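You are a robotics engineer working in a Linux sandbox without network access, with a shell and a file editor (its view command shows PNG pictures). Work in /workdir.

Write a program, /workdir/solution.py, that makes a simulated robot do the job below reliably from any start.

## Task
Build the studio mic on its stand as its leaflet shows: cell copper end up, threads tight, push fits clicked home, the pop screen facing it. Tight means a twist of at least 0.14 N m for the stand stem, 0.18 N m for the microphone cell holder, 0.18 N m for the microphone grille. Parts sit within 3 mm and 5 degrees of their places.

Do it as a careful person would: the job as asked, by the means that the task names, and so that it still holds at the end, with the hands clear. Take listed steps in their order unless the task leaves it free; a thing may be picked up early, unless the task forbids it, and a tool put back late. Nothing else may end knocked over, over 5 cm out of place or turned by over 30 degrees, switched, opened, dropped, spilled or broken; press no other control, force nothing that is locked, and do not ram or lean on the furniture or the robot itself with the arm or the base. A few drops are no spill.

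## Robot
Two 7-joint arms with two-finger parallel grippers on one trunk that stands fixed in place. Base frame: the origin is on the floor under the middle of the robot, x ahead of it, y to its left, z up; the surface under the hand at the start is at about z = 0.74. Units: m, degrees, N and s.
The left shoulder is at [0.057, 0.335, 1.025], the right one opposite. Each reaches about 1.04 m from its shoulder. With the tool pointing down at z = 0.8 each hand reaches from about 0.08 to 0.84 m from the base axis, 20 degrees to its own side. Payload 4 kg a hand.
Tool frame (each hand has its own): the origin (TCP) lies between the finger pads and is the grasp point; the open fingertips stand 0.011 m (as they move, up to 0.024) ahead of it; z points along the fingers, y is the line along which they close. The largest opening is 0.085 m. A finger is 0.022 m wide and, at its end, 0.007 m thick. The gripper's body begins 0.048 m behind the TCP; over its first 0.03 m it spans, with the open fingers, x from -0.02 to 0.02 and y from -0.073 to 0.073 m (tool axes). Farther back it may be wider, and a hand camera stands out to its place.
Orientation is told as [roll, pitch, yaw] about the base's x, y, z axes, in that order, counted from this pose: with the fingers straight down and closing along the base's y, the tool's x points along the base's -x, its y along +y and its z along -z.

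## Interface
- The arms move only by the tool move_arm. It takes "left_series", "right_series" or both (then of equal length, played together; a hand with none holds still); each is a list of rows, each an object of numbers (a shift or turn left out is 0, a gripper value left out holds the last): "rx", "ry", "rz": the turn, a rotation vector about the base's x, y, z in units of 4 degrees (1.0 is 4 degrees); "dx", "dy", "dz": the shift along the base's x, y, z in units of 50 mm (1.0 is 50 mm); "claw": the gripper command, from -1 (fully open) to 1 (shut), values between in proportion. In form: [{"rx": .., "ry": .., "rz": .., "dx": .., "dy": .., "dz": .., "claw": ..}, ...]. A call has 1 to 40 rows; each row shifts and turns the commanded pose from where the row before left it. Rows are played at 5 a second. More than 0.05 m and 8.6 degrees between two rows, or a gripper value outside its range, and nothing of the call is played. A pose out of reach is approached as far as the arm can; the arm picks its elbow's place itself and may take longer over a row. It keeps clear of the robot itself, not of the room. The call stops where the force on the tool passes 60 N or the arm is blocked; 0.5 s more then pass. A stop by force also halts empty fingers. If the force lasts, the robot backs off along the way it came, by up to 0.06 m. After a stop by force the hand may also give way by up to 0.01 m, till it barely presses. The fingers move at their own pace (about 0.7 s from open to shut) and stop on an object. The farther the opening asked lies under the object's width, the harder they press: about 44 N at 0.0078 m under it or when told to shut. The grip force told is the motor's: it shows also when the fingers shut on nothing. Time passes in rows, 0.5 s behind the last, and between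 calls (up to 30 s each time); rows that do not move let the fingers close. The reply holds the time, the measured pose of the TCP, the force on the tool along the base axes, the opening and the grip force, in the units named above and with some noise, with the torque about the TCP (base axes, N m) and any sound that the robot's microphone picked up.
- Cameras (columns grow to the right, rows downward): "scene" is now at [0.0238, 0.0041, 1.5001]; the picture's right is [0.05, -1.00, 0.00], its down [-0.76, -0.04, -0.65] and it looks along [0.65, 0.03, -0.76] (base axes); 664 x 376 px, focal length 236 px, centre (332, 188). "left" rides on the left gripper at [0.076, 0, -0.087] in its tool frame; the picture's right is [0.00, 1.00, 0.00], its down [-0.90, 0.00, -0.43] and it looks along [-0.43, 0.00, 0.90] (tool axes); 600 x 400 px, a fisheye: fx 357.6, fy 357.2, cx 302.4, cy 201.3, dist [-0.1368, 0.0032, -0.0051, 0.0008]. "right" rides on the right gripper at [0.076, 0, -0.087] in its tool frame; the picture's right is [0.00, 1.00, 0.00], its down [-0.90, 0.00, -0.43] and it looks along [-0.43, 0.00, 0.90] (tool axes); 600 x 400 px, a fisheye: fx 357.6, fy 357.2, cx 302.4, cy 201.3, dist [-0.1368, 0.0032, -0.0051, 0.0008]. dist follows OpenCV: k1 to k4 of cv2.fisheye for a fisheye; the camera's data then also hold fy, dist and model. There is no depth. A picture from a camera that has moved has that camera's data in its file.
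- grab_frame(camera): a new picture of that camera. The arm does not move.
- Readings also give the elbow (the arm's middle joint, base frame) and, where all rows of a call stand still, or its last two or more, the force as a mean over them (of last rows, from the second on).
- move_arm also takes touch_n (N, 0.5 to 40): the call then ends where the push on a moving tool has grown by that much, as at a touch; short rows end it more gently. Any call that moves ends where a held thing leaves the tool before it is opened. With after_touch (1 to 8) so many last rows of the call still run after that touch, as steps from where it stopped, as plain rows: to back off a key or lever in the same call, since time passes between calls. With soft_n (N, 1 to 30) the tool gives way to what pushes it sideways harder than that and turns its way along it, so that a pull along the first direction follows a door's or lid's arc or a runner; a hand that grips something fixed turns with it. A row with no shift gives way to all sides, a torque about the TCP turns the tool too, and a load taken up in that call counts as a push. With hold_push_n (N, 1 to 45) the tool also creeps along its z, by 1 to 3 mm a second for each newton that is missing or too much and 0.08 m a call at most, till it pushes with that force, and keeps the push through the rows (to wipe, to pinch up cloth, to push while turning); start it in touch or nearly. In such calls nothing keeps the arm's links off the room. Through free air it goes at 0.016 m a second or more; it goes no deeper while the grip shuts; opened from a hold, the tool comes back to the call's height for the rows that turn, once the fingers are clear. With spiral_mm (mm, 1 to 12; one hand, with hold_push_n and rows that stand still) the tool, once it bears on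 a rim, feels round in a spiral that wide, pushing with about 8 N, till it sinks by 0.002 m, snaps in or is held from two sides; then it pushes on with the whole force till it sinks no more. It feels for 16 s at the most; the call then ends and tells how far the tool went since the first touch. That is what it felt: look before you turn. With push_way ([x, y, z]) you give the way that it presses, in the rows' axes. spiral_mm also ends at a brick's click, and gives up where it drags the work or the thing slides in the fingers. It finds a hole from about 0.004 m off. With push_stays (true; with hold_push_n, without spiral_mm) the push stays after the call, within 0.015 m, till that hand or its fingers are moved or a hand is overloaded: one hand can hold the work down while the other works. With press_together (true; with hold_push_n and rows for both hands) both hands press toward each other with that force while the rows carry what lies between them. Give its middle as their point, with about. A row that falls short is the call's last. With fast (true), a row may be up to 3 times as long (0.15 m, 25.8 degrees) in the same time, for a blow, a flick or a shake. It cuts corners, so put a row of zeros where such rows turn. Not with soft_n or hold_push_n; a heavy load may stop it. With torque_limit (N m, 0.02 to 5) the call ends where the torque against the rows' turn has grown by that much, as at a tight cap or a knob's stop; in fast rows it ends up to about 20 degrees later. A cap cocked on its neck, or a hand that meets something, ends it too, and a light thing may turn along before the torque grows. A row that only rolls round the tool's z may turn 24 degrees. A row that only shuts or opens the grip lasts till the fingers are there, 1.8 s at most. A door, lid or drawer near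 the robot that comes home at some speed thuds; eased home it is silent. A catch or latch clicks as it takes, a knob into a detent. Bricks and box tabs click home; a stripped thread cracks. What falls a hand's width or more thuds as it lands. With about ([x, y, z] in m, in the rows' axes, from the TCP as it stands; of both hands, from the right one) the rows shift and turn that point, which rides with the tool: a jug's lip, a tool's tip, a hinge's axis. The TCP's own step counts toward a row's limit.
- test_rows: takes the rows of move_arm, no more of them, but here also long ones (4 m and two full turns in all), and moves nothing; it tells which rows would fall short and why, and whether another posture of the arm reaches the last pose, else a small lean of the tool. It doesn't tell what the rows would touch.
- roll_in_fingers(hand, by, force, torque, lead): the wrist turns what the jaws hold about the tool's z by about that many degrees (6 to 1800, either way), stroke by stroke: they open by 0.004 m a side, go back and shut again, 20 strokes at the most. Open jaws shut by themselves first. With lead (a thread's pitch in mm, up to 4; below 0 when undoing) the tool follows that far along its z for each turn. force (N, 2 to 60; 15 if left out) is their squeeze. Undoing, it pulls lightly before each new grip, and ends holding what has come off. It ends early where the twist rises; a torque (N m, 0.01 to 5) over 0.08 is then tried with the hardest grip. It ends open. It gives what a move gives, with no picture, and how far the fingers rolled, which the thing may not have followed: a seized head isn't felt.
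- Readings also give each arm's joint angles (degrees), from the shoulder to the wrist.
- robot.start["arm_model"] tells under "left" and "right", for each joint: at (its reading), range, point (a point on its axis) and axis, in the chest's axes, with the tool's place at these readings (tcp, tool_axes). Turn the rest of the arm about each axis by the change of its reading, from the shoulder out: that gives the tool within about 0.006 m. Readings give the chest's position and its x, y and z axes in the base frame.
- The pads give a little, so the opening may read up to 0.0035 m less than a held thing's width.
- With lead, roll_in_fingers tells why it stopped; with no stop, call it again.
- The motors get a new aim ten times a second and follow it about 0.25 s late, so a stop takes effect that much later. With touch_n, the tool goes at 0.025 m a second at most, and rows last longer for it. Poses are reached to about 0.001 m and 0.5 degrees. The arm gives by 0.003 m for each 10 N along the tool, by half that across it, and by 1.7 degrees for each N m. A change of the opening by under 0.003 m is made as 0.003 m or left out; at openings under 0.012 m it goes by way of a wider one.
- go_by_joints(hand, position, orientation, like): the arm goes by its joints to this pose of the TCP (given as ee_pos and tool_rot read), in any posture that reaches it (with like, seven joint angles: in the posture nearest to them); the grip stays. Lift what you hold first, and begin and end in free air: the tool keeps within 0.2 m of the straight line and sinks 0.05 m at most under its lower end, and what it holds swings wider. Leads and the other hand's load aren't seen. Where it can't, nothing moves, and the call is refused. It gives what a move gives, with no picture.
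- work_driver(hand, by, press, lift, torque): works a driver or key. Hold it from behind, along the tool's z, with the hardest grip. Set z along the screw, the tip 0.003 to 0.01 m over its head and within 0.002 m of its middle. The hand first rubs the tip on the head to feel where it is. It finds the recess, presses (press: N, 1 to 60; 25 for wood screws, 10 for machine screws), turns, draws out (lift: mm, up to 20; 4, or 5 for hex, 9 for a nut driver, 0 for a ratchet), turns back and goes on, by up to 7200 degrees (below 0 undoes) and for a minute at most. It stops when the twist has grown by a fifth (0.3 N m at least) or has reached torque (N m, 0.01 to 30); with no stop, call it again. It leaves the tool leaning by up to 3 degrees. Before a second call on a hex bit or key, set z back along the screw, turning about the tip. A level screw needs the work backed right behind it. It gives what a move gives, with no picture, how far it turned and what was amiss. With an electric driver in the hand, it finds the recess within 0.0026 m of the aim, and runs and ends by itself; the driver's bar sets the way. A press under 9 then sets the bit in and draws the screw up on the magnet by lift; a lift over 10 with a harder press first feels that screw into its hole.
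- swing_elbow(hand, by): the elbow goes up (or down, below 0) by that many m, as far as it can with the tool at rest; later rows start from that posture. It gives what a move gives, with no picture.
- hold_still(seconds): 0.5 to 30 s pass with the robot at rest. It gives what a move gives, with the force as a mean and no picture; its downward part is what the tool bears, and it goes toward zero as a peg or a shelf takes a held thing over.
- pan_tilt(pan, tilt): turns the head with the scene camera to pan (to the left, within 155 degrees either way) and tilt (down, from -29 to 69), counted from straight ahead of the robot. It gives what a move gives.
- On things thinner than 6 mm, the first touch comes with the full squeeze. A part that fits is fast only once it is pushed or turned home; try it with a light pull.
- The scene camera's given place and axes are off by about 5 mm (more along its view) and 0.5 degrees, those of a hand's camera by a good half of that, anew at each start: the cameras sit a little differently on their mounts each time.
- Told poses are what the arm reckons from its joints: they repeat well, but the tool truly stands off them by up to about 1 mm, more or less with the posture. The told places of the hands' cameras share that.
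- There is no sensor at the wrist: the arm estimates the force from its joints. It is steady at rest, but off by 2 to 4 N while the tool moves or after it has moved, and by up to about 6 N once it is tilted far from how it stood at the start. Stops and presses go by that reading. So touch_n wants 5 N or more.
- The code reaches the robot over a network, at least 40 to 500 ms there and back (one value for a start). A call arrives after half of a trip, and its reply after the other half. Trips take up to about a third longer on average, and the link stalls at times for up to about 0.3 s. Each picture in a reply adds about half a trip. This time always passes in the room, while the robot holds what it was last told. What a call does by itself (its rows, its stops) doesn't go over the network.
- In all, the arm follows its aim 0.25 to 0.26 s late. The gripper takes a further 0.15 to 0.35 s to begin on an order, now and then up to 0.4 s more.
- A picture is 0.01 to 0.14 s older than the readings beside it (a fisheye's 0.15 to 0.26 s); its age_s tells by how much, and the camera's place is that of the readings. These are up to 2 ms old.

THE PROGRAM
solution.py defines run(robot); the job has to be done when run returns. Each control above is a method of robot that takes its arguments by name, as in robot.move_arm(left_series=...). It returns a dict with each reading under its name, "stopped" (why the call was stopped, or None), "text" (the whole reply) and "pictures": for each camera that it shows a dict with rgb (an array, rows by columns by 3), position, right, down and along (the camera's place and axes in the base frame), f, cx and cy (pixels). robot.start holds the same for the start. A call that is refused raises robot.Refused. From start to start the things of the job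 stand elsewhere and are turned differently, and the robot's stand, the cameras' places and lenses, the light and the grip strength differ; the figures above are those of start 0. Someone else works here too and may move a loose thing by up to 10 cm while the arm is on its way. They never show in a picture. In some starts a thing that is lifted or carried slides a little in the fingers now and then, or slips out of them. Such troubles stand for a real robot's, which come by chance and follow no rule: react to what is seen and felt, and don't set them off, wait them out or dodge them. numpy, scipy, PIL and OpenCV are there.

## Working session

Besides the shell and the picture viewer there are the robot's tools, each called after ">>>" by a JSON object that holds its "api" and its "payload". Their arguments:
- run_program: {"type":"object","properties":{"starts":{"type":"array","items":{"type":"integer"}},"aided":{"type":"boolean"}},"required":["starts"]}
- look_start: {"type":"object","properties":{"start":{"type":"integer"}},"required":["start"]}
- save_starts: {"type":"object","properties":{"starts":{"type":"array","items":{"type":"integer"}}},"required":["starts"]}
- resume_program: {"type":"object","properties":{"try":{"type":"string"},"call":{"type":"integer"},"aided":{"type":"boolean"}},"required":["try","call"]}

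Start 0 reads:
time_s: 0.0
left_ee_pos: [0.4359, 0.3234, 1.0824]
left_tool_rot: [0.0, 0.2, 0.1]
left_wrist_force: [-0.1, 0.0, 0.1]
left_moment: [0.01, 0.0, 0.01]
left_gripper_width: 0.0853
left_grip_force: 0.0
left_joint angles: [-29.1, 12.1, -37.3, 88.8, 7.3, 81.8, 171.3]
left_elbow: [0.13, 0.3772, 1.437]
right_ee_pos: [0.3756, -0.0135, 1.0837]
right_tool_rot: [0.0, 0.0, 0.2]
right_wrist_force: [0.1, -0.1, 0.5]
right_moment: [0.03, 0.04, 0.01]
right_gripper_width: 0.0853
right_grip_force: 0.1
right_joint angles: [45.2, 18.5, 0.5, 77.0, -0.1, 84.4, 135.4]
right_elbow: [0.1579, -0.239, 1.424]
chest position: [-0.0001, 0.0001, 1.0249]
chest axes: [[1.0, 0.0004, 0.0], [-0.0004, 1.0, 0.0], [0.0, 0.0, 1.0]]
head pan, tilt: [2.9, 49.3]
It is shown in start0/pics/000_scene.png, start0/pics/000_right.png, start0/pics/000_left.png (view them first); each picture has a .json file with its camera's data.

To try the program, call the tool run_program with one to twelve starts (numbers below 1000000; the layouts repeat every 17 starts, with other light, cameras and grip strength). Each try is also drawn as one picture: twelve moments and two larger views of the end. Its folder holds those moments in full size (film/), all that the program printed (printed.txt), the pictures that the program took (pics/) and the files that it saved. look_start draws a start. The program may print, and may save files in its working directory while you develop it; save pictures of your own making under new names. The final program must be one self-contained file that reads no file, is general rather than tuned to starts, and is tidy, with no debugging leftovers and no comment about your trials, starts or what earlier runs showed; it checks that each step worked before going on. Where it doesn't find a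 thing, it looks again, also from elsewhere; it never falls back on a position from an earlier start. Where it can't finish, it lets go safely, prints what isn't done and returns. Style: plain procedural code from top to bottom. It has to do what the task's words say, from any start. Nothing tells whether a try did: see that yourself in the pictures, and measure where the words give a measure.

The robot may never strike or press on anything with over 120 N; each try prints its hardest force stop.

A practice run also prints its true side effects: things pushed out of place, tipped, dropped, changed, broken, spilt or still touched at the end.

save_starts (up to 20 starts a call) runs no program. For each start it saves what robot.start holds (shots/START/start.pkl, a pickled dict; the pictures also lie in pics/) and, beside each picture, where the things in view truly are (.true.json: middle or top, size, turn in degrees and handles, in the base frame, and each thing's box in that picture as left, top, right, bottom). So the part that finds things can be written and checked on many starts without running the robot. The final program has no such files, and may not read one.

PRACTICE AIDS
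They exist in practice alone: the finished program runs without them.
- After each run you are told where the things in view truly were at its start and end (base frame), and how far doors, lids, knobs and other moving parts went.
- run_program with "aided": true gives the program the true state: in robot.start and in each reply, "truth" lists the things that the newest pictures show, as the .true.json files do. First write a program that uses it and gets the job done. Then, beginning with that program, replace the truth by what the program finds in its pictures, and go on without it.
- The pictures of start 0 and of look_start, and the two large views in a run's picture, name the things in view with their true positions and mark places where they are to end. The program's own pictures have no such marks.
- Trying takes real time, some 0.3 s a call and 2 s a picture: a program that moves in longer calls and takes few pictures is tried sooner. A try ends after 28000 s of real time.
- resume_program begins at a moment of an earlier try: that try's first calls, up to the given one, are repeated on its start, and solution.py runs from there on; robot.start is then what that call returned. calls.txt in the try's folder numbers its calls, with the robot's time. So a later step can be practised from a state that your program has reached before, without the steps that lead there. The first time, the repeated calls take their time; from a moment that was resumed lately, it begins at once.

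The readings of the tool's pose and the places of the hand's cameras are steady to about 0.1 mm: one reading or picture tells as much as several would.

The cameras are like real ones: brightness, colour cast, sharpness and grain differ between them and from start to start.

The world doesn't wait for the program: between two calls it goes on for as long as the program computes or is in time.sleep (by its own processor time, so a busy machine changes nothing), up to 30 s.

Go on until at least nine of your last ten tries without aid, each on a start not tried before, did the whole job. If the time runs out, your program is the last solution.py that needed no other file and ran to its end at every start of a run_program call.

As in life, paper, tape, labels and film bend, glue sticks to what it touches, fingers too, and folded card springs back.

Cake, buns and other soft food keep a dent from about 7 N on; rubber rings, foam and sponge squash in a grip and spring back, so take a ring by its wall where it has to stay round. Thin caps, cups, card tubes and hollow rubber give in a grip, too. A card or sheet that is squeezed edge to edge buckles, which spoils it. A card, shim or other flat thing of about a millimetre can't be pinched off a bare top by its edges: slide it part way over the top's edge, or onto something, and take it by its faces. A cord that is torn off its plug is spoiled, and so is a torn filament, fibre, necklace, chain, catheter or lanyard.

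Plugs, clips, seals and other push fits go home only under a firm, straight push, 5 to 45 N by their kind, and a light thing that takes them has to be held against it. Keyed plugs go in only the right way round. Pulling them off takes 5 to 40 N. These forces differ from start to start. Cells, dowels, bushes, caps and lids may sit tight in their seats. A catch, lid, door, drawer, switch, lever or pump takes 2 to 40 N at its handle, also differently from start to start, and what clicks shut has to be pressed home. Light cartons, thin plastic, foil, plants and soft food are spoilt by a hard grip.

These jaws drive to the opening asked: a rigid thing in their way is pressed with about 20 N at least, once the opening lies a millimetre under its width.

```bash
cd /workdir; ls -laR . | head -50; cat start0/pics/*.json
```

```text
.:
total 16
drwxr-xr-x  4 agent agent 4096 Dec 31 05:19 .
drwxr-xr-x 22 root  root  4096 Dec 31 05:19 ..
drwxr-xr-x  2 agent agent 4096 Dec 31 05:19 pics
drwxr-xr-x  3 agent agent 4096 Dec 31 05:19 start0

./pics:
total 8
drwxr-xr-x 2 agent agent 4096 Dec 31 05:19 .
drwxr-xr-x 4 agent agent 4096 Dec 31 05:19 ..

./start0:
total 12
drwxr-xr-x 3 agent agent 4096 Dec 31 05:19 .
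drwxr-xr-x 4 agent agent 4096 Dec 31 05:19 ..
drwxr-xr-x 2 agent agent 4096 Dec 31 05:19 pics

./start0/pics:
total 960
drwxr-xr-x 2 agent agent   4096 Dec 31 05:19 .
drwxr-xr-x 3 agent agent   4096 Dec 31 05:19 ..
-rw-r--r-- 1 agent agent    274 Jan  1  1970 000_left.json
-rw-r--r-- 1 agent agent 307286 Jan  1  1970 000_left.png
-rw-r--r-- 1 agent agent    271 Jan  1  1970 000_right.json
-rw-r--r-- 1 agent agent 262166 Jan  1  1970 000_right.png
-rw-r--r-- 1 agent agent    197 Jan  1  1970 000_scene.json
-rw-r--r-- 1 agent agent 381962 Jan  1  1970 000_scene.png
{"position": [0.3588, 0.3237, 1.1695], "right": [0.0004, 1.0, -0.0001], "down": [0.9035, -0.0003, 0.4286], "along": [0.4286, -0.0002, -0.9035], "f": 357.6, "cx": 302.4, "cy": 201.3, "fy": 357.2, "dist": [-0.1368, 0.0032, -0.0051, 0.0008], "model": "fisheye", "age_s": 0.223}{"position": [0.299, -0.0134, 1.1698], "right": [-0.0011, 1.0, 0.0006], "down": [0.9024, 0.0008, 0.4308], "along": [0.4308, 0.001, -0.9024], "f": 357.6, "cx": 302.4, "cy": 201.3, "fy": 357.2, "dist": [-0.1368, 0.0032, -0.0051, 0.0008], "model": "fisheye", "age_s": 0.234}{"position": [0.0238, 0.0041, 1.5001], "right": [0.0514, -0.9987, 0.0], "down": [-0.7575, -0.039, -0.6517], "along": [0.6508, 0.0335, -0.7585], "f": 236.4, "cx": 332.0, "cy": 188.0, "age_s": 0.044}
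```

View /workdir/start0/pics/000_scene.png

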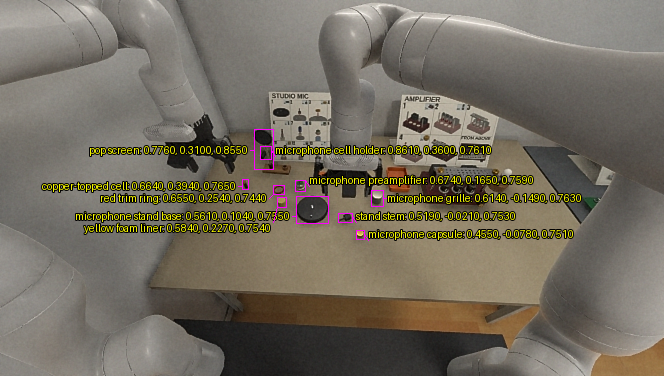

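View /workdir/start0/pics/000_right.png

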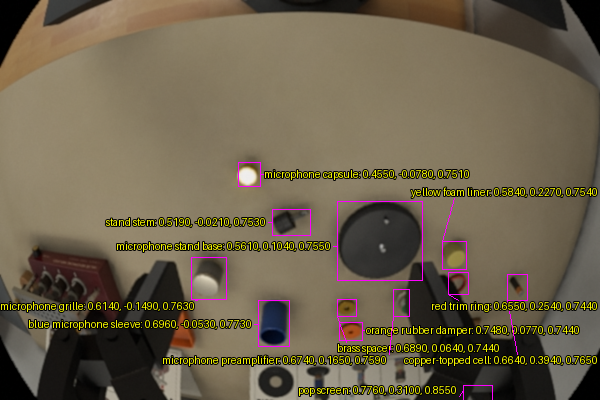

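View /workdir/start0/pics/000_left.png

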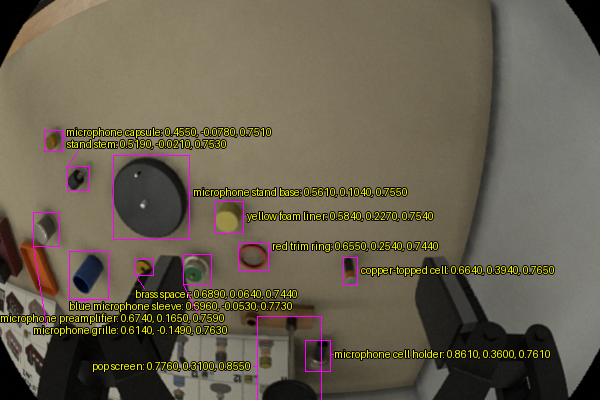

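>>> {"api": "save_starts", "payload": {"starts": [0,1,2,3,4,5,6,7,8,9,10,11,12,13,14,15,16]}}

```text
shots/0: start.pkl, pics/000_scene.true.json, pics/000_right.true.json, pics/000_left.true.json
shots/1: start.pkl, pics/000_scene.true.json, pics/000_right.true.json, pics/000_left.true.json
shots/2: start.pkl, pics/000_scene.true.json, pics/000_right.true.json, pics/000_left.true.json
shots/3: start.pkl, pics/000_scene.true.json, pics/000_right.true.json, pics/000_left.true.json
shots/4: start.pkl, pics/000_scene.true.json, pics/000_right.true.json, pics/000_left.true.json
shots/5: start.pkl, pics/000_scene.true.json, pics/000_right.true.json, pics/000_left.true.json
shots/6: start.pkl, pics/000_scene.true.json, pics/000_right.true.json, pics/000_left.true.json
shots/7: start.pkl, pics/000_scene.true.json, pics/000_right.true.json, pics/000_left.true.json
shots/8: start.pkl, pics/000_scene.true.json, pics/000_right.true.json, pics/000_left.true.json
shots/9: start.pkl, pics/000_scene.true.json, pics/000_right.true.json, pics/000_left.true.json
shots/10: start.pkl, pics/000_scene.true.json, pics/000_right.true.json, pics/000_left.true.json
shots/11: start.pkl, pics/000_scene.true.json, pics/000_right.true.json, pics/000_left.true.json
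shots/12: start.pkl, pics/000_scene.true.json, pics/000_right.true.json, pics/000_left.true.json
shots/13: start.pkl, pics/000_scene.true.json, pics/000_right.true.json, pics/000_left.true.json
shots/14: start.pkl, pics/000_scene.true.json, pics/000_right.true.json, pics/000_left.true.json
shots/15: start.pkl, pics/000_scene.true.json, pics/000_right.true.json, pics/000_left.true.json
shots/16: start.pkl, pics/000_scene.true.json, pics/000_right.true.json, pics/000_left.true.json
```

```bash
cd /workdir; ls -R shots | head -30; nproc; free -g; python3 -c "import cv2,scipy,numpy,sys;print(cv2.__version__,scipy.__version__,numpy.__version__,sys.version)"; pip list 2>/dev/null
```

```text
shots:
0
1
10
11
12
13
14
15
16
2
3
4
5
6
7
8
9

shots/0:
pics
start.pkl

shots/0/pics:
000_left.json
000_left.png
000_left.true.json
000_right.json
000_right.png
000_right.true.json
2
               total        used        free      shared  buff/cache   available
Mem:               3           0           3           0           0           3
Swap:              0           0           0
4.12.0 1.16.1 2.3.5 3.13.15 (main, Aug  5 2026, 12:25:43) [GCC 15.3.0]
```

```bash
cd /workdir; cat shots/0/pics/000_left.true.json; echo; cat shots/0/pics/000_scene.true.json; python3 -c "
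import pickle
d=pickle.load(open('shots/0/start.pkl','rb'))
for k,v in d.items():
    if k!='pictures': print(k,':',v)
for k,v in d['pictures'].items(): print(k,{a:(b if a!='rgb' else b.shape) for a,b in v.items()})
"
```

```text
{"time_s": 0.0, "things": [{"name": "microphone stand base", "centre": [0.561, 0.104, 0.755], "size": [0.124, 0.124, 0.031], "yaw": -88.0, "tilt": 0, "foot_top_z": [0.74, 0.771], "box": [113, 155, 189, 239]}, {"name": "brass spacer", "centre": [0.689, 0.064, 0.744], "size": [0.03, 0.03, 0.008], "yaw": 156.0, "tilt": 0, "foot_top_z": [0.74, 0.748], "box": [135, 259, 153, 275]}, {"name": "orange rubber damper", "centre": [0.748, 0.077, 0.744], "size": [0.038, 0.038, 0.008], "yaw": -108.0, "tilt": 0, "foot_top_z": [0.74, 0.748]}, {"name": "copper-topped cell", "centre": [0.664, 0.394, 0.765], "size": [0.014, 0.014, 0.05], "yaw": 29.0, "tilt": 0, "foot_top_z": [0.74, 0.79], "box": [343, 257, 357, 285]}, {"name": "red trim ring", "centre": [0.655, 0.254, 0.744], "size": [0.043, 0.043, 0.008], "yaw": 38.0, "tilt": 0, "foot_top_z": [0.74, 0.748], "box": [238, 243, 268, 270]}, {"name": "yellow foam liner", "centre": [0.584, 0.227, 0.754], "size": [0.032, 0.032, 0.029], "yaw": 160.0, "tilt": 0, "foot_top_z": [0.74, 0.769], "box": [215, 201, 243, 233]}, {"name": "stand stem", "centre": [0.519, -0.021, 0.753], "size": [0.026, 0.026, 0.048], "yaw": 119.0, "tilt": 90, "foot_top_z": [0.74, 0.766], "box": [67, 166, 89, 190]}, {"name": "microphone cell holder", "centre": [0.861, 0.36, 0.761], "size": [0.042, 0.042, 0.06], "yaw": 172.0, "tilt": 90, "foot_top_z": [0.74, 0.782], "box": [305, 340, 330, 371]}, {"name": "blue microphone sleeve", "centre": [0.696, -0.053, 0.773], "size": [0.042, 0.042, 0.066], "yaw": -95.0, "tilt": 0, "foot_top_z": [0.74, 0.806], "box":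 [69, 251, 108, 299]}, {"name": "microphone preamplifier", "centre": [0.674, 0.165, 0.759], "size": [0.042, 0.042, 0.038], "yaw": -3.0, "tilt": 0, "foot_top_z": [0.74, 0.778], "box": [183, 254, 211, 284]}, {"name": "microphone capsule", "centre": [0.455, -0.078, 0.751], "size": [0.025, 0.025, 0.022], "yaw": -41.0, "tilt": 0, "foot_top_z": [0.74, 0.762], "box": [44, 130, 62, 151]}, {"name": "microphone grille", "centre": [0.614, -0.149, 0.763], "size": [0.042, 0.042, 0.047], "yaw": -72.0, "tilt": 0, "foot_top_z": [0.74, 0.787], "box": [33, 212, 59, 246]}, {"name": "pop screen", "centre": [0.776, 0.31, 0.855], "size": [0.076, 0.018, 0.206], "yaw": -94.0, "tilt": 0, "foot_top_z": [0.752, 0.958], "box": [257, 316, 321, 415]}]}
{"time_s": 0.0, "things": [{"name": "microphone stand base", "centre": [0.561, 0.104, 0.755], "size": [0.124, 0.124, 0.031], "yaw": -88.0, "tilt": 0, "foot_top_z": [0.74, 0.771], "box": [296, 196, 328, 223]}, {"name": "brass spacer", "centre": [0.689, 0.064, 0.744], "size": [0.03, 0.03, 0.008], "yaw": 156.0, "tilt": 0, "foot_top_z": [0.74, 0.748]}, {"name": "orange rubber damper", "centre": [0.748, 0.077, 0.744], "size": [0.038, 0.038, 0.008], "yaw": -108.0, "tilt": 0, "foot_top_z": [0.74, 0.748]}, {"name": "copper-topped cell", "centre": [0.664, 0.394, 0.765], "size": [0.014, 0.014, 0.05], "yaw": 29.0, "tilt": 0, "foot_top_z": [0.74, 0.79], "box": [242, 179, 248, 189]}, {"name": "red trim ring", "centre": [0.655, 0.254, 0.744], "size": [0.043, 0.043, 0.008], "yaw": 38.0, "tilt": 0, "foot_top_z": [0.74, 0.748], "box": [273, 185, 284, 194]}, {"name": "yellow foam liner", "centre": [0.584, 0.227, 0.754], "size": [0.032, 0.032, 0.029], "yaw": 160.0, "tilt": 0, "foot_top_z": [0.74, 0.769], "box": [277, 197, 286, 207]}, {"name": "stand stem", "centre": [0.519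, -0.021, 0.753], "size": [0.026, 0.026, 0.048], "yaw": 119.0, "tilt": 90, "foot_top_z": [0.74, 0.766], "box": [338, 213, 352, 222]}, {"name": "microphone cell holder", "centre": [0.861, 0.36, 0.761], "size": [0.042, 0.042, 0.06], "yaw": 172.0, "tilt": 90, "foot_top_z": [0.74, 0.782], "box": [260, 146, 271, 159]}, {"name": "blue microphone sleeve", "centre": [0.696, -0.053, 0.773], "size": [0.042, 0.042, 0.066], "yaw": -95.0, "tilt": 0, "foot_top_z": [0.74, 0.806]}, {"name": "microphone preamplifier", "centre": [0.674, 0.165, 0.759], "size": [0.042, 0.042, 0.038], "yaw": -3.0, "tilt": 0, "foot_top_z": [0.74, 0.778], "box": [295, 180, 305, 191]}, {"name": "microphone capsule", "centre": [0.455, -0.078, 0.751], "size": [0.025, 0.025, 0.022], "yaw": -41.0, "tilt": 0, "foot_top_z": [0.74, 0.762], "box": [356, 230, 364, 239]}, {"name": "microphone grille", "centre": [0.614, -0.149, 0.763], "size": [0.042, 0.042, 0.047], "yaw": -72.0, "tilt": 0, "foot_top_z": [0.74, 0.787], "box": [371, 190, 383, 206]}, {"name": "pop screen", "centre": [0.776, 0.31, 0.855], "size": [0.076, 0.018, 0.206], "yaw": -94.0, "tilt": 0, "foot_top_z": [0.752, 0.958], "box": [254, 129, 273, 169]}]}stopped : None
text : time_s: 0.0
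left_ee_pos: [0.4359, 0.3234, 1.0824]
left_tool_rot: [0.0, 0.2, 0.1]
left_wrist_force: [-0.1, 0.0, 0.1]
left_moment: [0.01, 0.0, 0.01]
left_gripper_width: 0.0853
left_grip_force: 0.0
left_joint angles: [-29.1, 12.1, -37.3, 88.8, 7.3, 81.8, 171.3]
left_elbow: [0.13, 0.3772, 1.437]
right_ee_pos: [0.3756, -0.0135, 1.0837]
right_tool_rot: [0.0, 0.0, 0.2]
right_wrist_force: [0.1, -0.1, 0.5]
right_moment: [0.03, 0.04, 0.01]
right_gripper_width: 0.0853
right_grip_force: 0.1
right_joint angles: [45.2, 18.5, 0.5, 77.0, -0.1, 84.4, 135.4]
right_elbow: [0.1579, -0.239, 1.424]
chest position: [-0.0001, 0.0001, 1.0249]
chest axes: [[1.0, 0.0004, 0.0], [-0.0004, 1.0, 0.0], [0.0, 0.0, 1.0]]
head pan, tilt: [2.9, 49.3]
time_s : 0.0
left_ee_pos : [0.4359, 0.3234, 1.0824]
left_tool_rot : [0.0, 0.2, 0.1]
left_wrist_force : [-0.1, 0.0, 0.1]
left_moment : [0.01, 0.0, 0.01]
left_gripper_width : 0.0853
left_grip_force : 0.0
left_joint angles : [-29.1, 12.1, -37.3, 88.8, 7.3, 81.8, 171.3]
left_elbow : [0.13, 0.3772, 1.437]
right_ee_pos : [0.3756, -0.0135, 1.0837]
right_tool_rot : [0.0, 0.0, 0.2]
right_wrist_force : [0.1, -0.1, 0.5]
right_moment : [0.03, 0.04, 0.01]
right_gripper_width : 0.0853
right_grip_force : 0.1
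right_joint angles : [45.2, 18.5, 0.5, 77.0, -0.1, 84.4, 135.4]
right_elbow : [0.1579, -0.239, 1.424]
chest position : [-0.0001, 0.0001, 1.0249]
chest axes : [[1.0, 0.0004, 0.0], [-0.0004, 1.0, 0.0], [0.0, 0.0, 1.0]]
head pan, tilt : [2.9, 49.3]
arm_model : {'left': {'at': [-29.11, 12.06, -37.27, 88.82, 7.29, 81.75, 171.34], 'range': [[-175.0, 175.0], [-126.0, 126.0], [-175.0, 175.0], [2.0, 145.0], [-175.0, 175.0], [-117.0, 117.0], [-175.0, 175.0]], 'point': [[0.06, 0.33, -0.1284], [0.0574, 0.3347, 0.0], [0.0927, 0.3617, 0.2057], [0.1303, 0.3768, 0.4123], [0.3333, 0.3396, 0.3826], [0.4369, 0.3237, 0.3671], [0.4364, 0.3234, 0.1997]], 'axis': [[0.0, 0.0, -1.0], [-0.4866, 0.8736, 0.0], [0.1826, 0.1017, 0.9779], [0.1303, 0.9834, -0.1266], [0.9781, -0.1484, -0.1462], [0.1498, 0.9887, -0.001], [-0.0029, -0.0006, -1.0]], 'slides': [False, False, False, False, False, False, False], 'tcp': [0.436, 0.3233, 0.0576], 'tool_axes': [[-1.0, -0.0008, 0.0029], [-0.0008, 1.0, -0.0006], [-0.0029, -0.0006, -1.0]]}, 'right': {'at': [45.22, 18.55, 0.46, 77.0, -0.15, 84.44, 135.37], 'range': [[-175.0, 175.0], [-126.0, 126.0], [-175.0, 175.0], [2.0, 145.0], [-175.0, 175.0], [-117.0, 117.0], [-175.0, 175.0]], 'point': [[0.06, -0.33, -0.1284], [0.0638, -0.3338, 0.0], [0.1155, -0.2908, 0.1995], [0.1581, -0.2388, 0.3989], [0.3009, -0.0881, 0.3787], [0.3757, -0.0138, 0.3685], [0.3756, -0.0136, 0.2011]], 'axis': [[0.0, 0.0, 1.0], [-0.7098, 0.7044, 0.0], [-0.2241, -0.2258, -0.9481], [-0.7044, 0.7098, -0.0026], [-0.7067, -0.7009, 0.0966], [-0.7042, 0.71, 0.0], [-0.0002, -0.0002, 1.0]], 'slides': [False, False, False, False, False, False, False], 'tcp': [0.3756, -0.0136, 0.059], 'tool_axes': [[-1.0, -0.0023, -0.0002], [-0.0023, 1.0, 0.0002], [0.0002, 0.0002, -1.0]]}}
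scene {'position': array([0.0238, 0.0041, 1.5001]), 'right': array([ 0.0514, -0.9987,  0.    ]), 'down': array([-0.7575, -0.039 , -0.6517]), 'along': array([ 0.6508,  0.0335, -0.7585]), 'f': 236.4, 'cx': 332.0, 'cy': 188.0, 'age_s': 0.044, 'rgb': (376, 664, 3)}
right {'position': array([ 0.299 , -0.0134,  1.1698]), 'right': array([-1.1e-03,  1.0e+00,  6.0e-04]), 'down': array([9.024e-01, 8.000e-04, 4.308e-01]), 'along': array([ 0.4308,  0.001 , -0.9024]), 'f': 357.6, 'cx': 302.4, 'cy': 201.3, 'fy': 357.2, 'dist': array([-0.1368,  0.0032, -0.0051,  0.0008]), 'model': 'fisheye', 'age_s': 0.234, 'rgb': (400, 600, 3)}
left {'position': array([0.3588, 0.3237, 1.1695]), 'right': array([ 4.e-04,  1.e+00, -1.e-04]), 'down': array([ 9.035e-01, -3.000e-04,  4.286e-01]), 'along': array([ 4.286e-01, -2.000e-04, -9.035e-01]), 'f': 357.6, 'cx': 302.4, 'cy': 201.3, 'fy': 357.2, 'dist': array([-0.1368,  0.0032, -0.0051,  0.0008]), 'model': 'fisheye', 'age_s': 0.223, 'rgb': (400, 600, 3)}
```

```bash
cd /workdir; mkdir -p v; python3 -c "
import cv2,numpy as np
ims=[cv2.imread(f'shots/{i}/pics/000_scene.png') for i in range(17)]
ims.append(ims[0]*0)
for k in range(2):
  cv2.imwrite(f'v/scenes{k}.png',np.vstack([np.hstack(ims[k*9+r*3:k*9+r*3+3]) for r in range(3)]))
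"
```

```text
(no output)
```

View /workdir/v/scenes0.png

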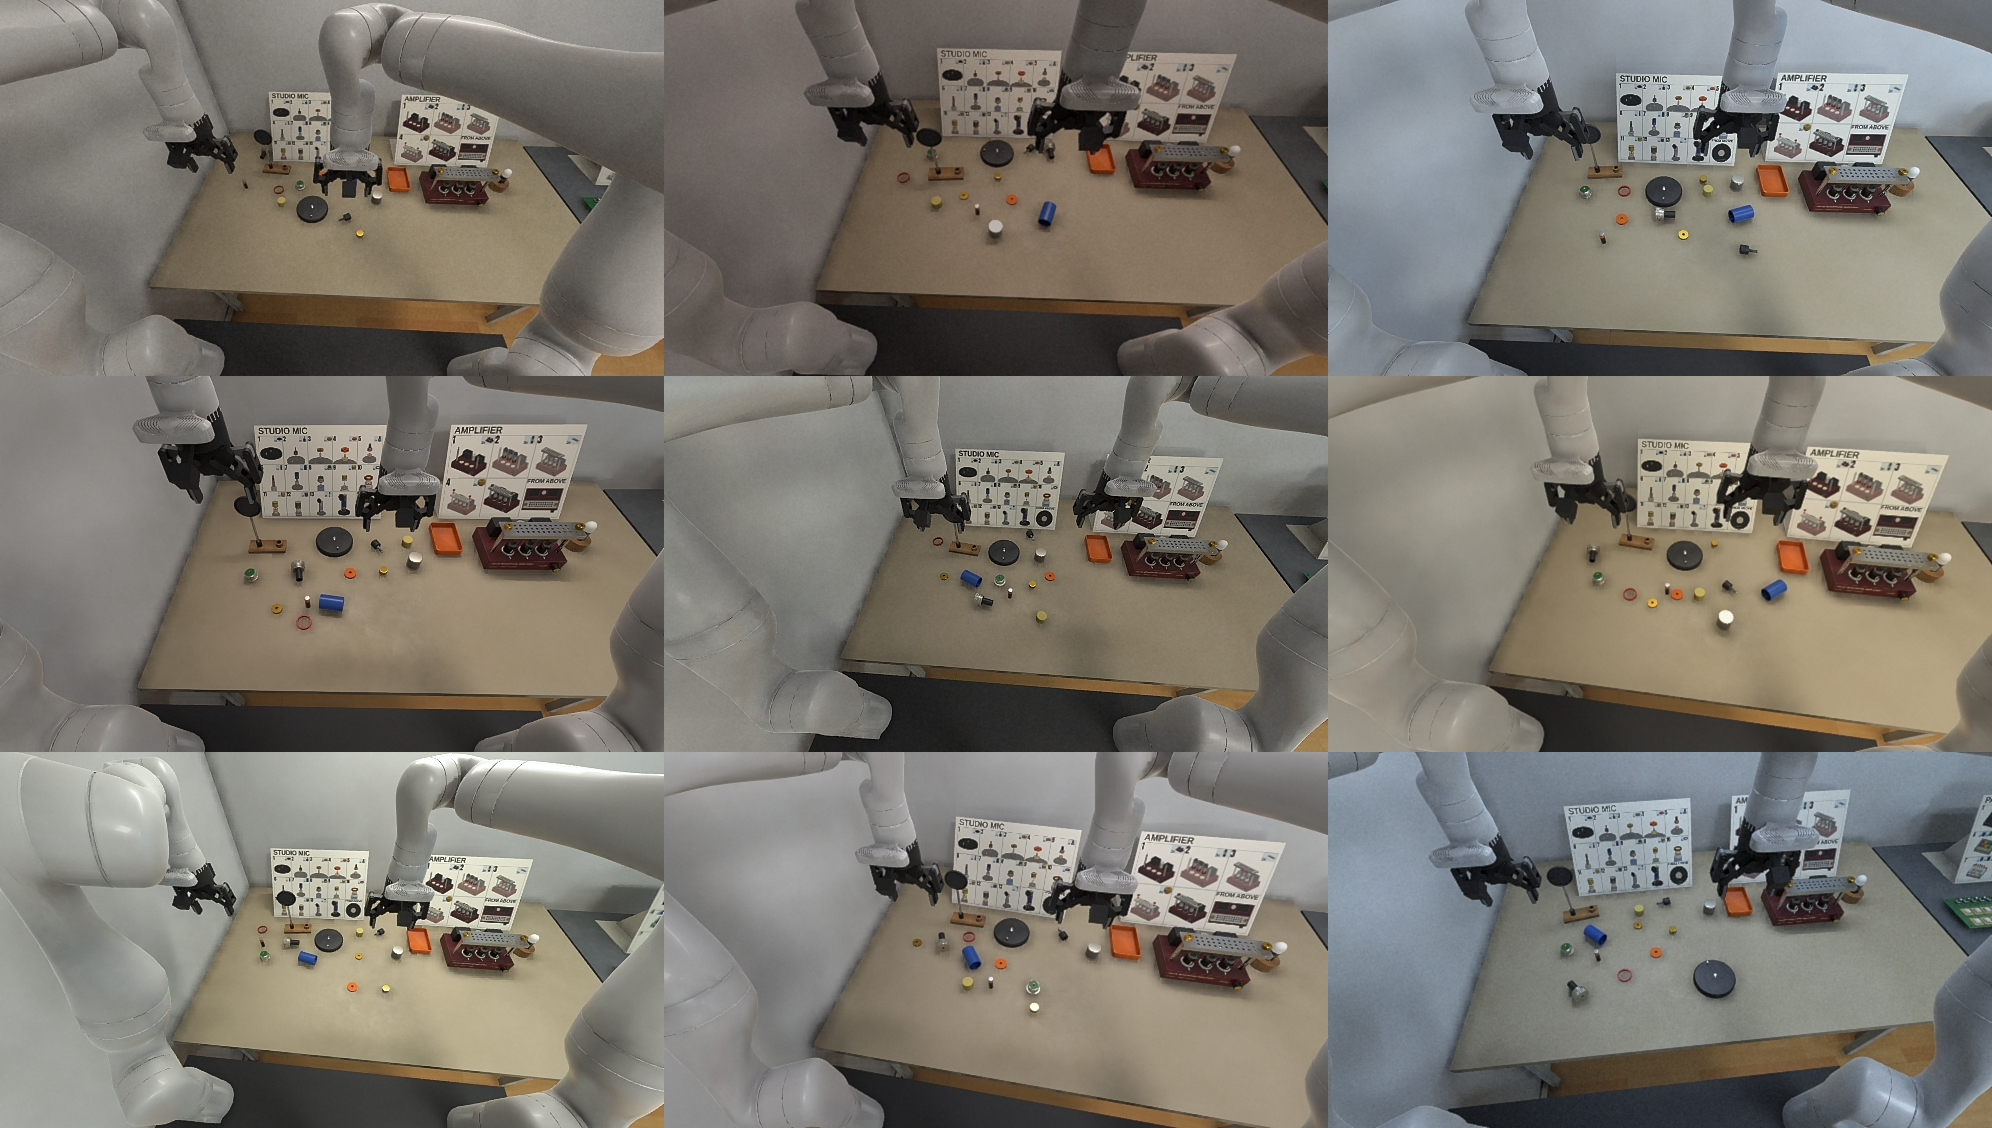

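View /workdir/v/scenes1.png

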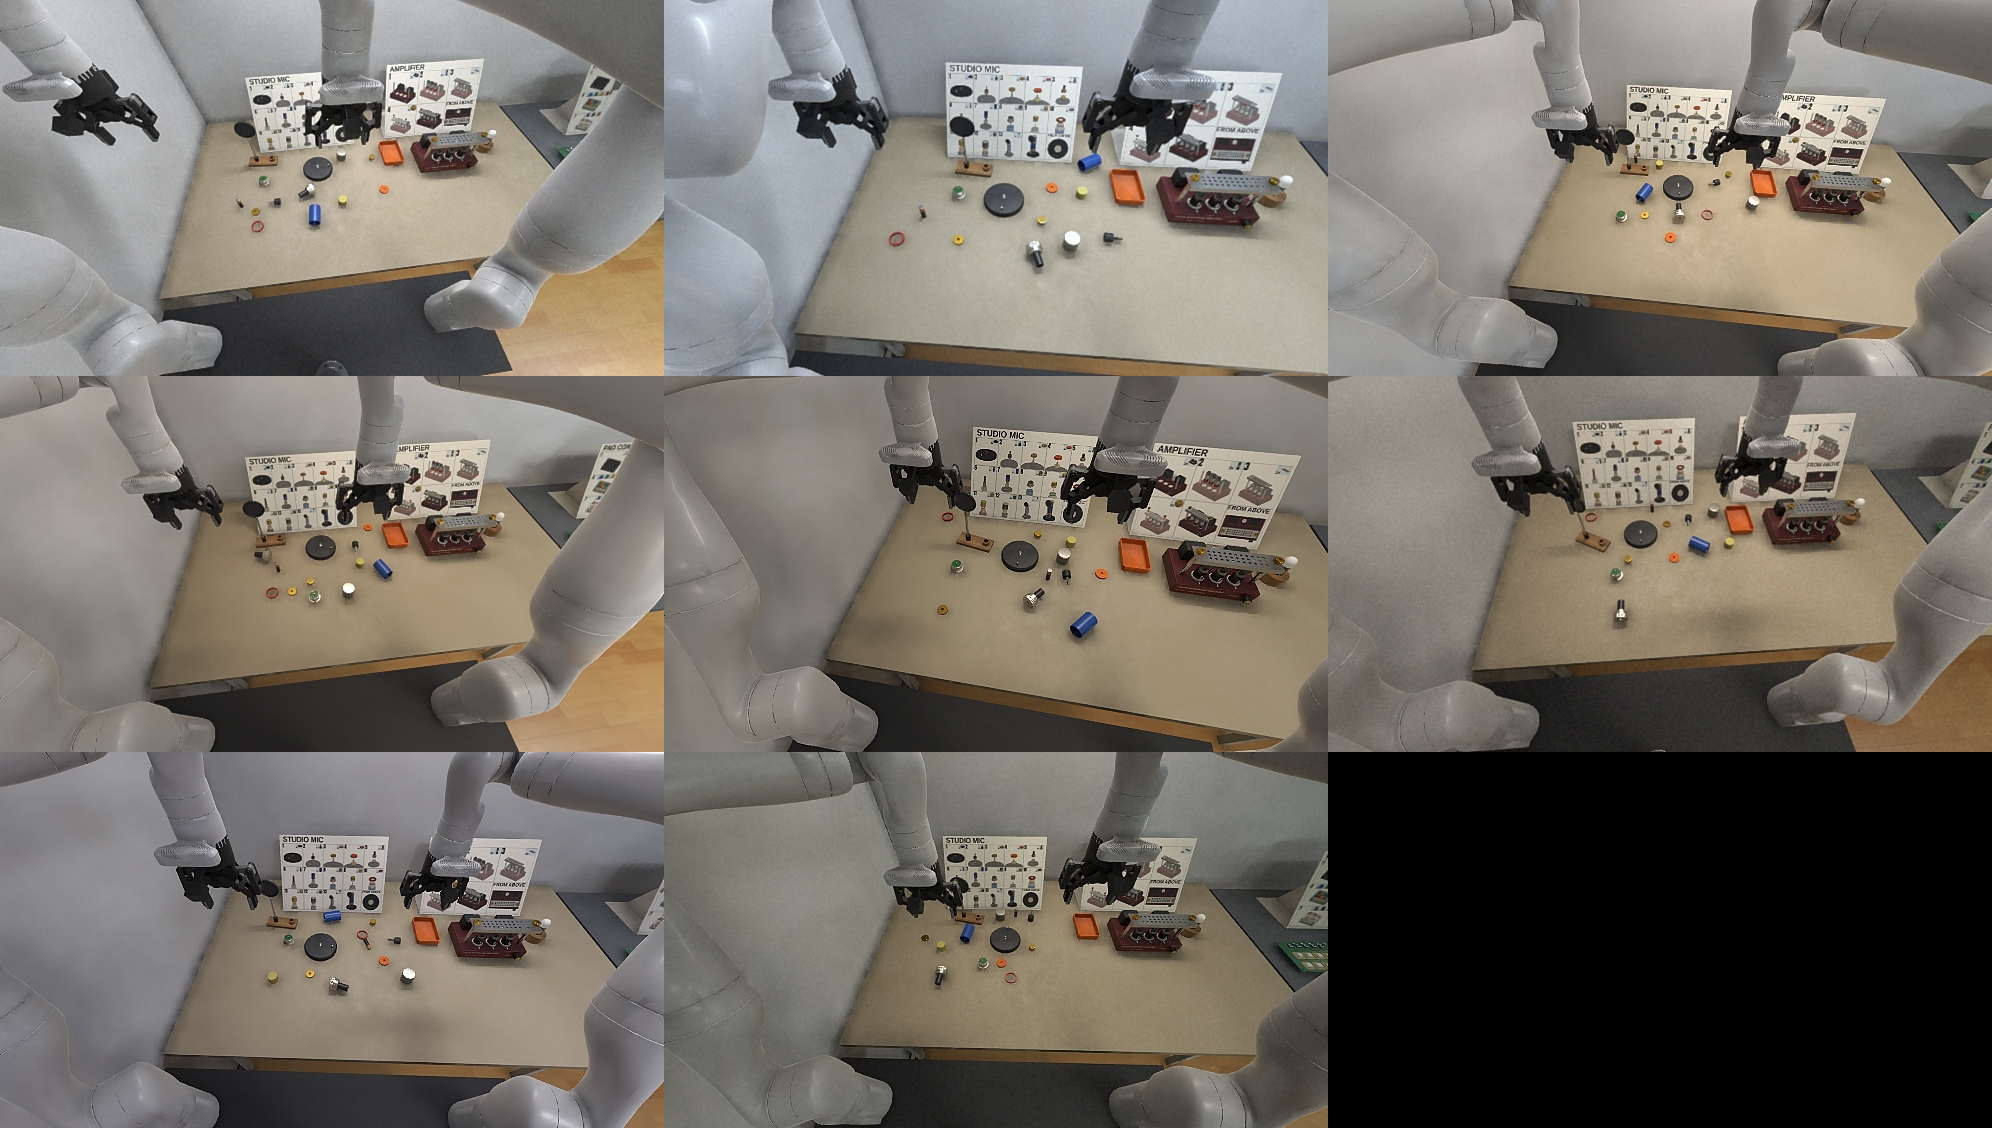

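```bash
cd /workdir; cat > tr.py <<'E'
import json,glob
def truth(s):
    T={}
    for f in glob.glob(f'shots/{s}/pics/*.true.json'):
        for t in json.load(open(f))['things']: T[t['name']]=t
    return T
if __name__=='__main__':
    A=[truth(s) for s in range(17)]
    names=sorted({n for T in A for n in T})
    for n in names:
        print(n,{tuple(T[n]['size']) for T in A if n in T}, {k for T in A if n in T for k in T[n]}-{'name','centre','size','yaw','tilt','foot_top_z','box'})
        print('  '+' | '.join(f"{s}:{T[n]['centre'][0]:.2f},{T[n]['centre'][1]:.2f},{T[n]['centre'][2]:.3f} y{T[n]['yaw']:.0f} t{T[n]['tilt']}" for s,T in enumerate(A) if n in T))
E
python3 tr.py
```

```text
blue microphone sleeve {(0.042, 0.042, 0.066)} set()
  0:0.70,-0.05,0.773 y-95 t0 | 1:0.44,-0.14,0.761 y70 t90 | 2:0.53,-0.23,0.761 y-164 t90 | 3:0.43,0.02,0.761 y169 t90 | 4:0.49,0.13,0.761 y-28 t90 | 5:0.53,-0.27,0.761 y39 t90 | 6:0.54,0.15,0.761 y-16 t90 | 7:0.53,0.18,0.761 y-57 t90 | 8:0.62,0.14,0.761 y-46 t90 | 9:0.41,0.00,0.761 y-97 t90 | 10:0.77,-0.25,0.761 y-147 t90 | 11:0.58,0.12,0.761 y-114 t90 | 12:0.51,-0.26,0.761 y115 t90 | 13:0.40,-0.18,0.761 y-133 t90 | 14:0.56,-0.18,0.761 y147 t90 | 15:0.74,0.02,0.761 y-106 t90 | 16:0.62,0.14,0.761 y-101 t90
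brass spacer {(0.03, 0.03, 0.008)} set()
  0:0.69,0.06,0.744 y156 t0 | 1:0.51,0.12,0.744 y94 t0 | 2:0.46,-0.05,0.744 y-5 t0 | 3:0.42,0.17,0.744 y70 t0 | 4:0.51,0.23,0.744 y-144 t0 | 5:0.45,0.09,0.744 y121 t0 | 6:0.58,-0.05,0.744 y173 t0 | 7:0.57,0.38,0.744 y-59 t0 | 8:0.66,0.00,0.744 y14 t0 | 9:0.46,0.22,0.744 y22 t0 | 10:0.46,0.14,0.744 y-68 t0 | 11:0.48,0.11,0.744 y118 t0 | 12:0.46,0.08,0.744 y-47 t0 | 13:0.38,0.22,0.744 y0 t0 | 14:0.68,-0.08,0.744 y-43 t0 | 15:0.47,0.09,0.744 y-51 t0 | 16:0.61,0.31,0.744 y-135 t0
brass thumb nut {(0.021, 0.021, 0.015)} set()
  2:0.59,-0.46,0.895 y-90 t0 | 3:0.59,-0.46,0.895 y-90 t0 | 4:0.59,-0.46,0.895 y-90 t0 | 5:0.59,-0.46,0.895 y-90 t0 | 6:0.59,-0.41,0.895 y-90 t0 | 7:0.59,-0.41,0.895 y-90 t0 | 8:0.65,-0.46,0.895 y-90 t0 | 10:0.59,-0.46,0.895 y-90 t0 | 11:0.59,-0.46,0.895 y-90 t0 | 12:0.59,-0.46,0.895 y-90 t0 | 13:0.59,-0.46,0.895 y-90 t0 | 14:0.59,-0.46,0.895 y-90 t0 | 15:0.59,-0.46,0.895 y-90 t0 | 16:0.59,-0.46,0.895 y-90 t0
copper-topped cell {(0.014, 0.014, 0.05)} set()
  0:0.66,0.39,0.765 y29 t0 | 1:0.45,0.07,0.765 y93 t0 | 2:0.43,0.19,0.765 y-107 t0 | 3:0.43,0.09,0.765 y103 t0 | 4:0.44,-0.01,0.765 y-128 t0 | 5:0.49,0.05,0.765 y-71 t0 | 6:0.60,0.35,0.765 y125 t0 | 7:0.45,0.11,0.765 y83 t0 | 8:0.54,0.13,0.765 y-96 t0 | 9:0.49,0.27,0.765 y49 t0 | 10:0.53,0.26,0.765 y159 t0 | 11:0.76,0.18,0.765 y-91 t0 | 12:0.56,0.13,0.765 y-160 t0 | 13:0.55,-0.08,0.765 y127 t0 | 14:0.75,-0.03,0.765 y56 t0 | 15:0.61,-0.12,0.747 y-71 t90 | 16:0.74,-0.06,0.765 y42 t0
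microphone capsule {(0.025, 0.025, 0.022)} set()
  0:0.46,-0.08,0.751 y-41 t0 | 1:0.58,0.01,0.751 y110 t0 | 2:0.68,-0.12,0.751 y-68 t0 | 3:0.54,-0.14,0.751 y172 t0 | 4:0.49,-0.09,0.751 y103 t0 | 5:0.71,-0.09,0.751 y-78 t0 | 6:0.43,-0.15,0.751 y122 t0 | 7:0.39,-0.03,0.751 y-143 t0 | 8:0.62,-0.11,0.751 y40 t0 | 9:0.66,-0.26,0.751 y-111 t0 | 10:0.53,-0.09,0.751 y149 t0 | 11:0.71,-0.21,0.751 y-51 t0 | 12:0.49,0.02,0.751 y-77 t0 | 13:0.72,-0.03,0.751 y156 t0 | 14:0.52,0.07,0.751 y-3 t0 | 15:0.72,-0.15,0.751 y2 t0 | 16:0.56,-0.12,0.751 y24 t0
microphone cell holder {(0.042, 0.042, 0.06)} set()
  0:0.86,0.36,0.761 y172 t90 | 1:0.70,-0.17,0.761 y-176 t90 | 2:0.52,0.01,0.761 y-90 t90 | 3:0.53,0.12,0.761 y-170 t90 | 4:0.41,0.07,0.761 y-103 t90 | 5:0.60,0.31,0.761 y-170 t90 | 6:0.61,0.23,0.761 y-87 t90 | 7:0.58,0.29,0.761 y22 t90 | 8:0.43,0.19,0.761 y40 t90 | 9:0.51,0.03,0.761 y121 t90 | 10:0.42,-0.07,0.761 y-163 t90 | 11:0.51,-0.02,0.761 y7 t90 | 12:0.63,0.19,0.761 y74 t90 | 13:0.46,-0.04,0.761 y-40 t90 | 14:0.34,0.09,0.761 y1 t90 | 15:0.42,-0.01,0.761 y-109 t90 | 16:0.42,0.22,0.761 y175 t90
microphone grille {(0.042, 0.042, 0.047)} set()
  0:0.61,-0.15,0.763 y-72 t0 | 1:0.38,0.01,0.763 y-143 t0 | 2:0.65,-0.23,0.763 y65 t0 | 3:0.57,-0.23,0.763 y-32 t0 | 4:0.62,-0.12,0.763 y21 t0 | 5:0.41,-0.12,0.763 y-1 t0 | 6:0.59,-0.20,0.763 y-6 t0 | 7:0.61,-0.19,0.763 y41 t0 | 8:0.70,-0.24,0.763 y-144 t0 | 9:0.68,-0.13,0.763 y-80 t0 | 10:0.46,-0.16,0.763 y-56 t0 | 11:0.56,-0.29,0.763 y11 t0 | 12:0.43,-0.11,0.763 y-178 t0 | 13:0.62,-0.12,0.763 y-118 t0 | 14:0.72,-0.26,0.763 y84 t0 | 15:0.46,-0.24,0.763 y-66 t0 | 16:0.72,0.01,0.763 y-16 t0
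microphone preamplifier {(0.042, 0.042, 0.038)} set()
  0:0.67,0.17,0.759 y-3 t0 | 1:0.67,0.25,0.759 y159 t0 | 2:0.61,0.27,0.759 y96 t0 | 3:0.52,0.27,0.759 y-170 t0 | 4:0.50,0.03,0.759 y126 t0 | 5:0.51,0.27,0.759 y-10 t0 | 6:0.54,0.33,0.759 y10 t0 | 7:0.46,-0.02,0.759 y-136 t0 | 8:0.57,0.23,0.759 y30 t0 | 9:0.59,0.19,0.759 y-7 t0 | 10:0.62,0.17,0.759 y-42 t0 | 11:0.47,0.19,0.759 y-161 t0 | 12:0.42,0.01,0.759 y-142 t0 | 13:0.54,0.21,0.759 y153 t0 | 14:0.47,0.10,0.759 y-88 t0 | 15:0.61,0.18,0.759 y77 t0 | 16:0.48,0.07,0.759 y-71 t0
microphone stand base {(0.124, 0.124, 0.031)} set()
  0:0.56,0.10,0.755 y-88 t0 | 1:0.70,0.02,0.755 y-175 t0 | 2:0.62,0.02,0.755 y-90 t0 | 3:0.67,0.02,0.755 y-75 t0 | 4:0.64,0.02,0.755 y-90 t0 | 5:0.65,0.01,0.755 y-83 t0 | 6:0.65,0.08,0.755 y-88 t0 | 7:0.67,0.07,0.755 y-102 t0 | 8:0.43,-0.21,0.755 y107 t0 | 9:0.63,-0.03,0.755 y-1 t0 | 10:0.61,0.03,0.755 y-95 t0 | 11:0.63,-0.01,0.755 y-83 t0 | 12:0.65,-0.04,0.755 y-31 t0 | 13:0.62,0.02,0.755 y-94 t0 | 14:0.64,0.02,0.755 y-90 t0 | 15:0.59,0.06,0.755 y-13 t0 | 16:0.60,-0.01,0.755 y81 t0
orange rubber damper {(0.038, 0.038, 0.008)} set()
  0:0.75,0.08,0.744 y-108 t0 | 1:0.50,-0.04,0.744 y42 t0 | 2:0.51,0.14,0.744 y-3 t0 | 3:0.54,-0.04,0.744 y-160 t0 | 4:0.54,-0.15,0.744 y-88 t0 | 5:0.49,0.02,0.744 y-100 t0 | 6:0.44,-0.03,0.744 y148 t0 | 7:0.53,0.09,0.744 y-12 t0 | 8:0.54,-0.05,0.744 y75 t0 | 9:0.50,-0.28,0.744 y-159 t0 | 10:0.67,-0.12,0.744 y-103 t0 | 11:0.40,0.01,0.744 y67 t0 | 12:0.74,-0.25,0.744 y-147 t0 | 13:0.59,-0.24,0.744 y159 t0 | 14:0.53,-0.09,0.744 y-84 t0 | 15:0.53,-0.17,0.744 y-98 t0 | 16:0.49,0.00,0.744 y-5 t0
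orange tray {(0.085, 0.125, 0.028)} set()
  4:0.68,-0.35,0.754 y-90 t0 | 6:0.68,-0.30,0.754 y-90 t0 | 7:0.68,-0.30,0.754 y-90 t0 | 15:0.68,-0.35,0.754 y-90 t0
peg board {(0.12, 0.05, 0.028)} set()
  1:0.60,0.19,0.754 y-86 t0 | 5:0.69,0.18,0.754 y-95 t0 | 6:0.71,0.23,0.754 y-84 t0 | 7:0.70,0.23,0.754 y-91 t0 | 8:0.73,0.20,0.754 y-80 t0 | 12:0.71,0.17,0.754 y-87 t0 | 13:0.65,0.18,0.754 y-100 t0 | 16:0.72,0.14,0.754 y-101 t0
pop screen {(0.076, 0.018, 0.206)} set()
  0:0.78,0.31,0.855 y-94 t0 | 1:0.59,0.21,0.855 y-86 t0 | 2:0.70,0.25,0.855 y-84 t0 | 3:0.64,0.26,0.855 y-89 t0 | 4:0.65,0.20,0.855 y-98 t0 | 5:0.69,0.21,0.855 y-95 t0 | 6:0.70,0.25,0.855 y-84 t0 | 7:0.70,0.26,0.855 y-91 t0 | 8:0.73,0.22,0.855 y-80 t0 | 9:0.71,0.23,0.855 y-94 t0 | 10:0.73,0.16,0.855 y-95 t0 | 11:0.71,0.20,0.855 y-90 t0 | 12:0.71,0.19,0.855 y-87 t0 | 13:0.66,0.20,0.855 y-100 t0 | 14:0.63,0.21,0.855 y-120 t0 | 15:0.71,0.25,0.855 y-97 t0 | 16:0.72,0.16,0.855 y-101 t0
red trim ring {(0.043, 0.043, 0.008)} set()
  0:0.66,0.25,0.744 y38 t0 | 1:0.57,0.34,0.744 y-94 t0 | 2:0.62,0.15,0.744 y6 t0 | 3:0.38,0.10,0.744 y0 t0 | 4:0.68,0.29,0.744 y-179 t0 | 5:0.47,0.16,0.744 y-97 t0 | 6:0.69,0.39,0.744 y-140 t0 | 7:0.62,0.21,0.744 y26 t0 | 8:0.47,0.05,0.744 y-137 t0 | 9:0.40,0.21,0.744 y169 t0 | 10:0.45,0.32,0.744 y145 t0 | 11:0.51,-0.12,0.744 y118 t0 | 12:0.46,0.15,0.744 y141 t0 | 13:0.76,0.31,0.744 y31 t0 | 14:0.73,0.21,0.744 y-174 t0 | 15:0.66,-0.10,0.744 y-128 t0 | 16:0.43,-0.03,0.744 y-101 t0
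stand stem {(0.026, 0.026, 0.048)} set()
  0:0.52,-0.02,0.753 y119 t90 | 1:0.71,-0.10,0.753 y138 t90 | 2:0.41,-0.23,0.753 y-98 t90 | 3:0.64,-0.13,0.753 y-149 t90 | 4:0.73,-0.09,0.753 y-154 t90 | 5:0.53,-0.14,0.753 y-132 t90 | 6:0.71,-0.13,0.753 y128 t90 | 7:0.68,-0.10,0.753 y29 t90 | 8:0.75,-0.09,0.753 y104 t90 | 9:0.49,0.15,0.753 y92 t90 | 10:0.49,-0.28,0.753 y-93 t90 | 11:0.66,-0.15,0.753 y114 t90 | 12:0.63,-0.18,0.753 y175 t90 | 13:0.55,-0.14,0.753 y-170 t90 | 14:0.68,-0.16,0.753 y170 t90 | 15:0.62,-0.22,0.753 y83 t90 | 16:0.73,-0.13,0.753 y-12 t90
valve {(0.03, 0.03, 0.096)} set()
  4:0.59,-0.51,0.828 y-90 t0 | 14:0.59,-0.51,0.828 y-90 t0 | 15:0.59,-0.51,0.828 y-90 t0
valve guard {(0.22, 0.052, 0.014)} set()
  14:0.59,-0.56,0.881 y-90 t0
yellow foam liner {(0.032, 0.032, 0.029)} set()
  0:0.58,0.23,0.754 y160 t0 | 1:0.47,0.20,0.754 y-74 t0 | 2:0.62,-0.13,0.754 y5 t0 | 3:0.66,-0.22,0.754 y71 t0 | 4:0.37,-0.12,0.754 y-102 t0 | 5:0.49,-0.05,0.754 y-35 t0 | 6:0.70,-0.05,0.754 y-34 t0 | 7:0.44,0.17,0.754 y10 t0 | 8:0.72,-0.00,0.754 y36 t0 | 9:0.46,-0.10,0.754 y-75 t0 | 10:0.64,-0.21,0.754 y-72 t0 | 11:0.74,0.08,0.754 y83 t0 | 12:0.55,-0.18,0.754 y-169 t0 | 13:0.70,-0.14,0.754 y-69 t0 | 14:0.57,-0.29,0.754 y7 t0 | 15:0.45,0.21,0.754 y48 t0 | 16:0.56,0.23,0.754 y-107 t0
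```

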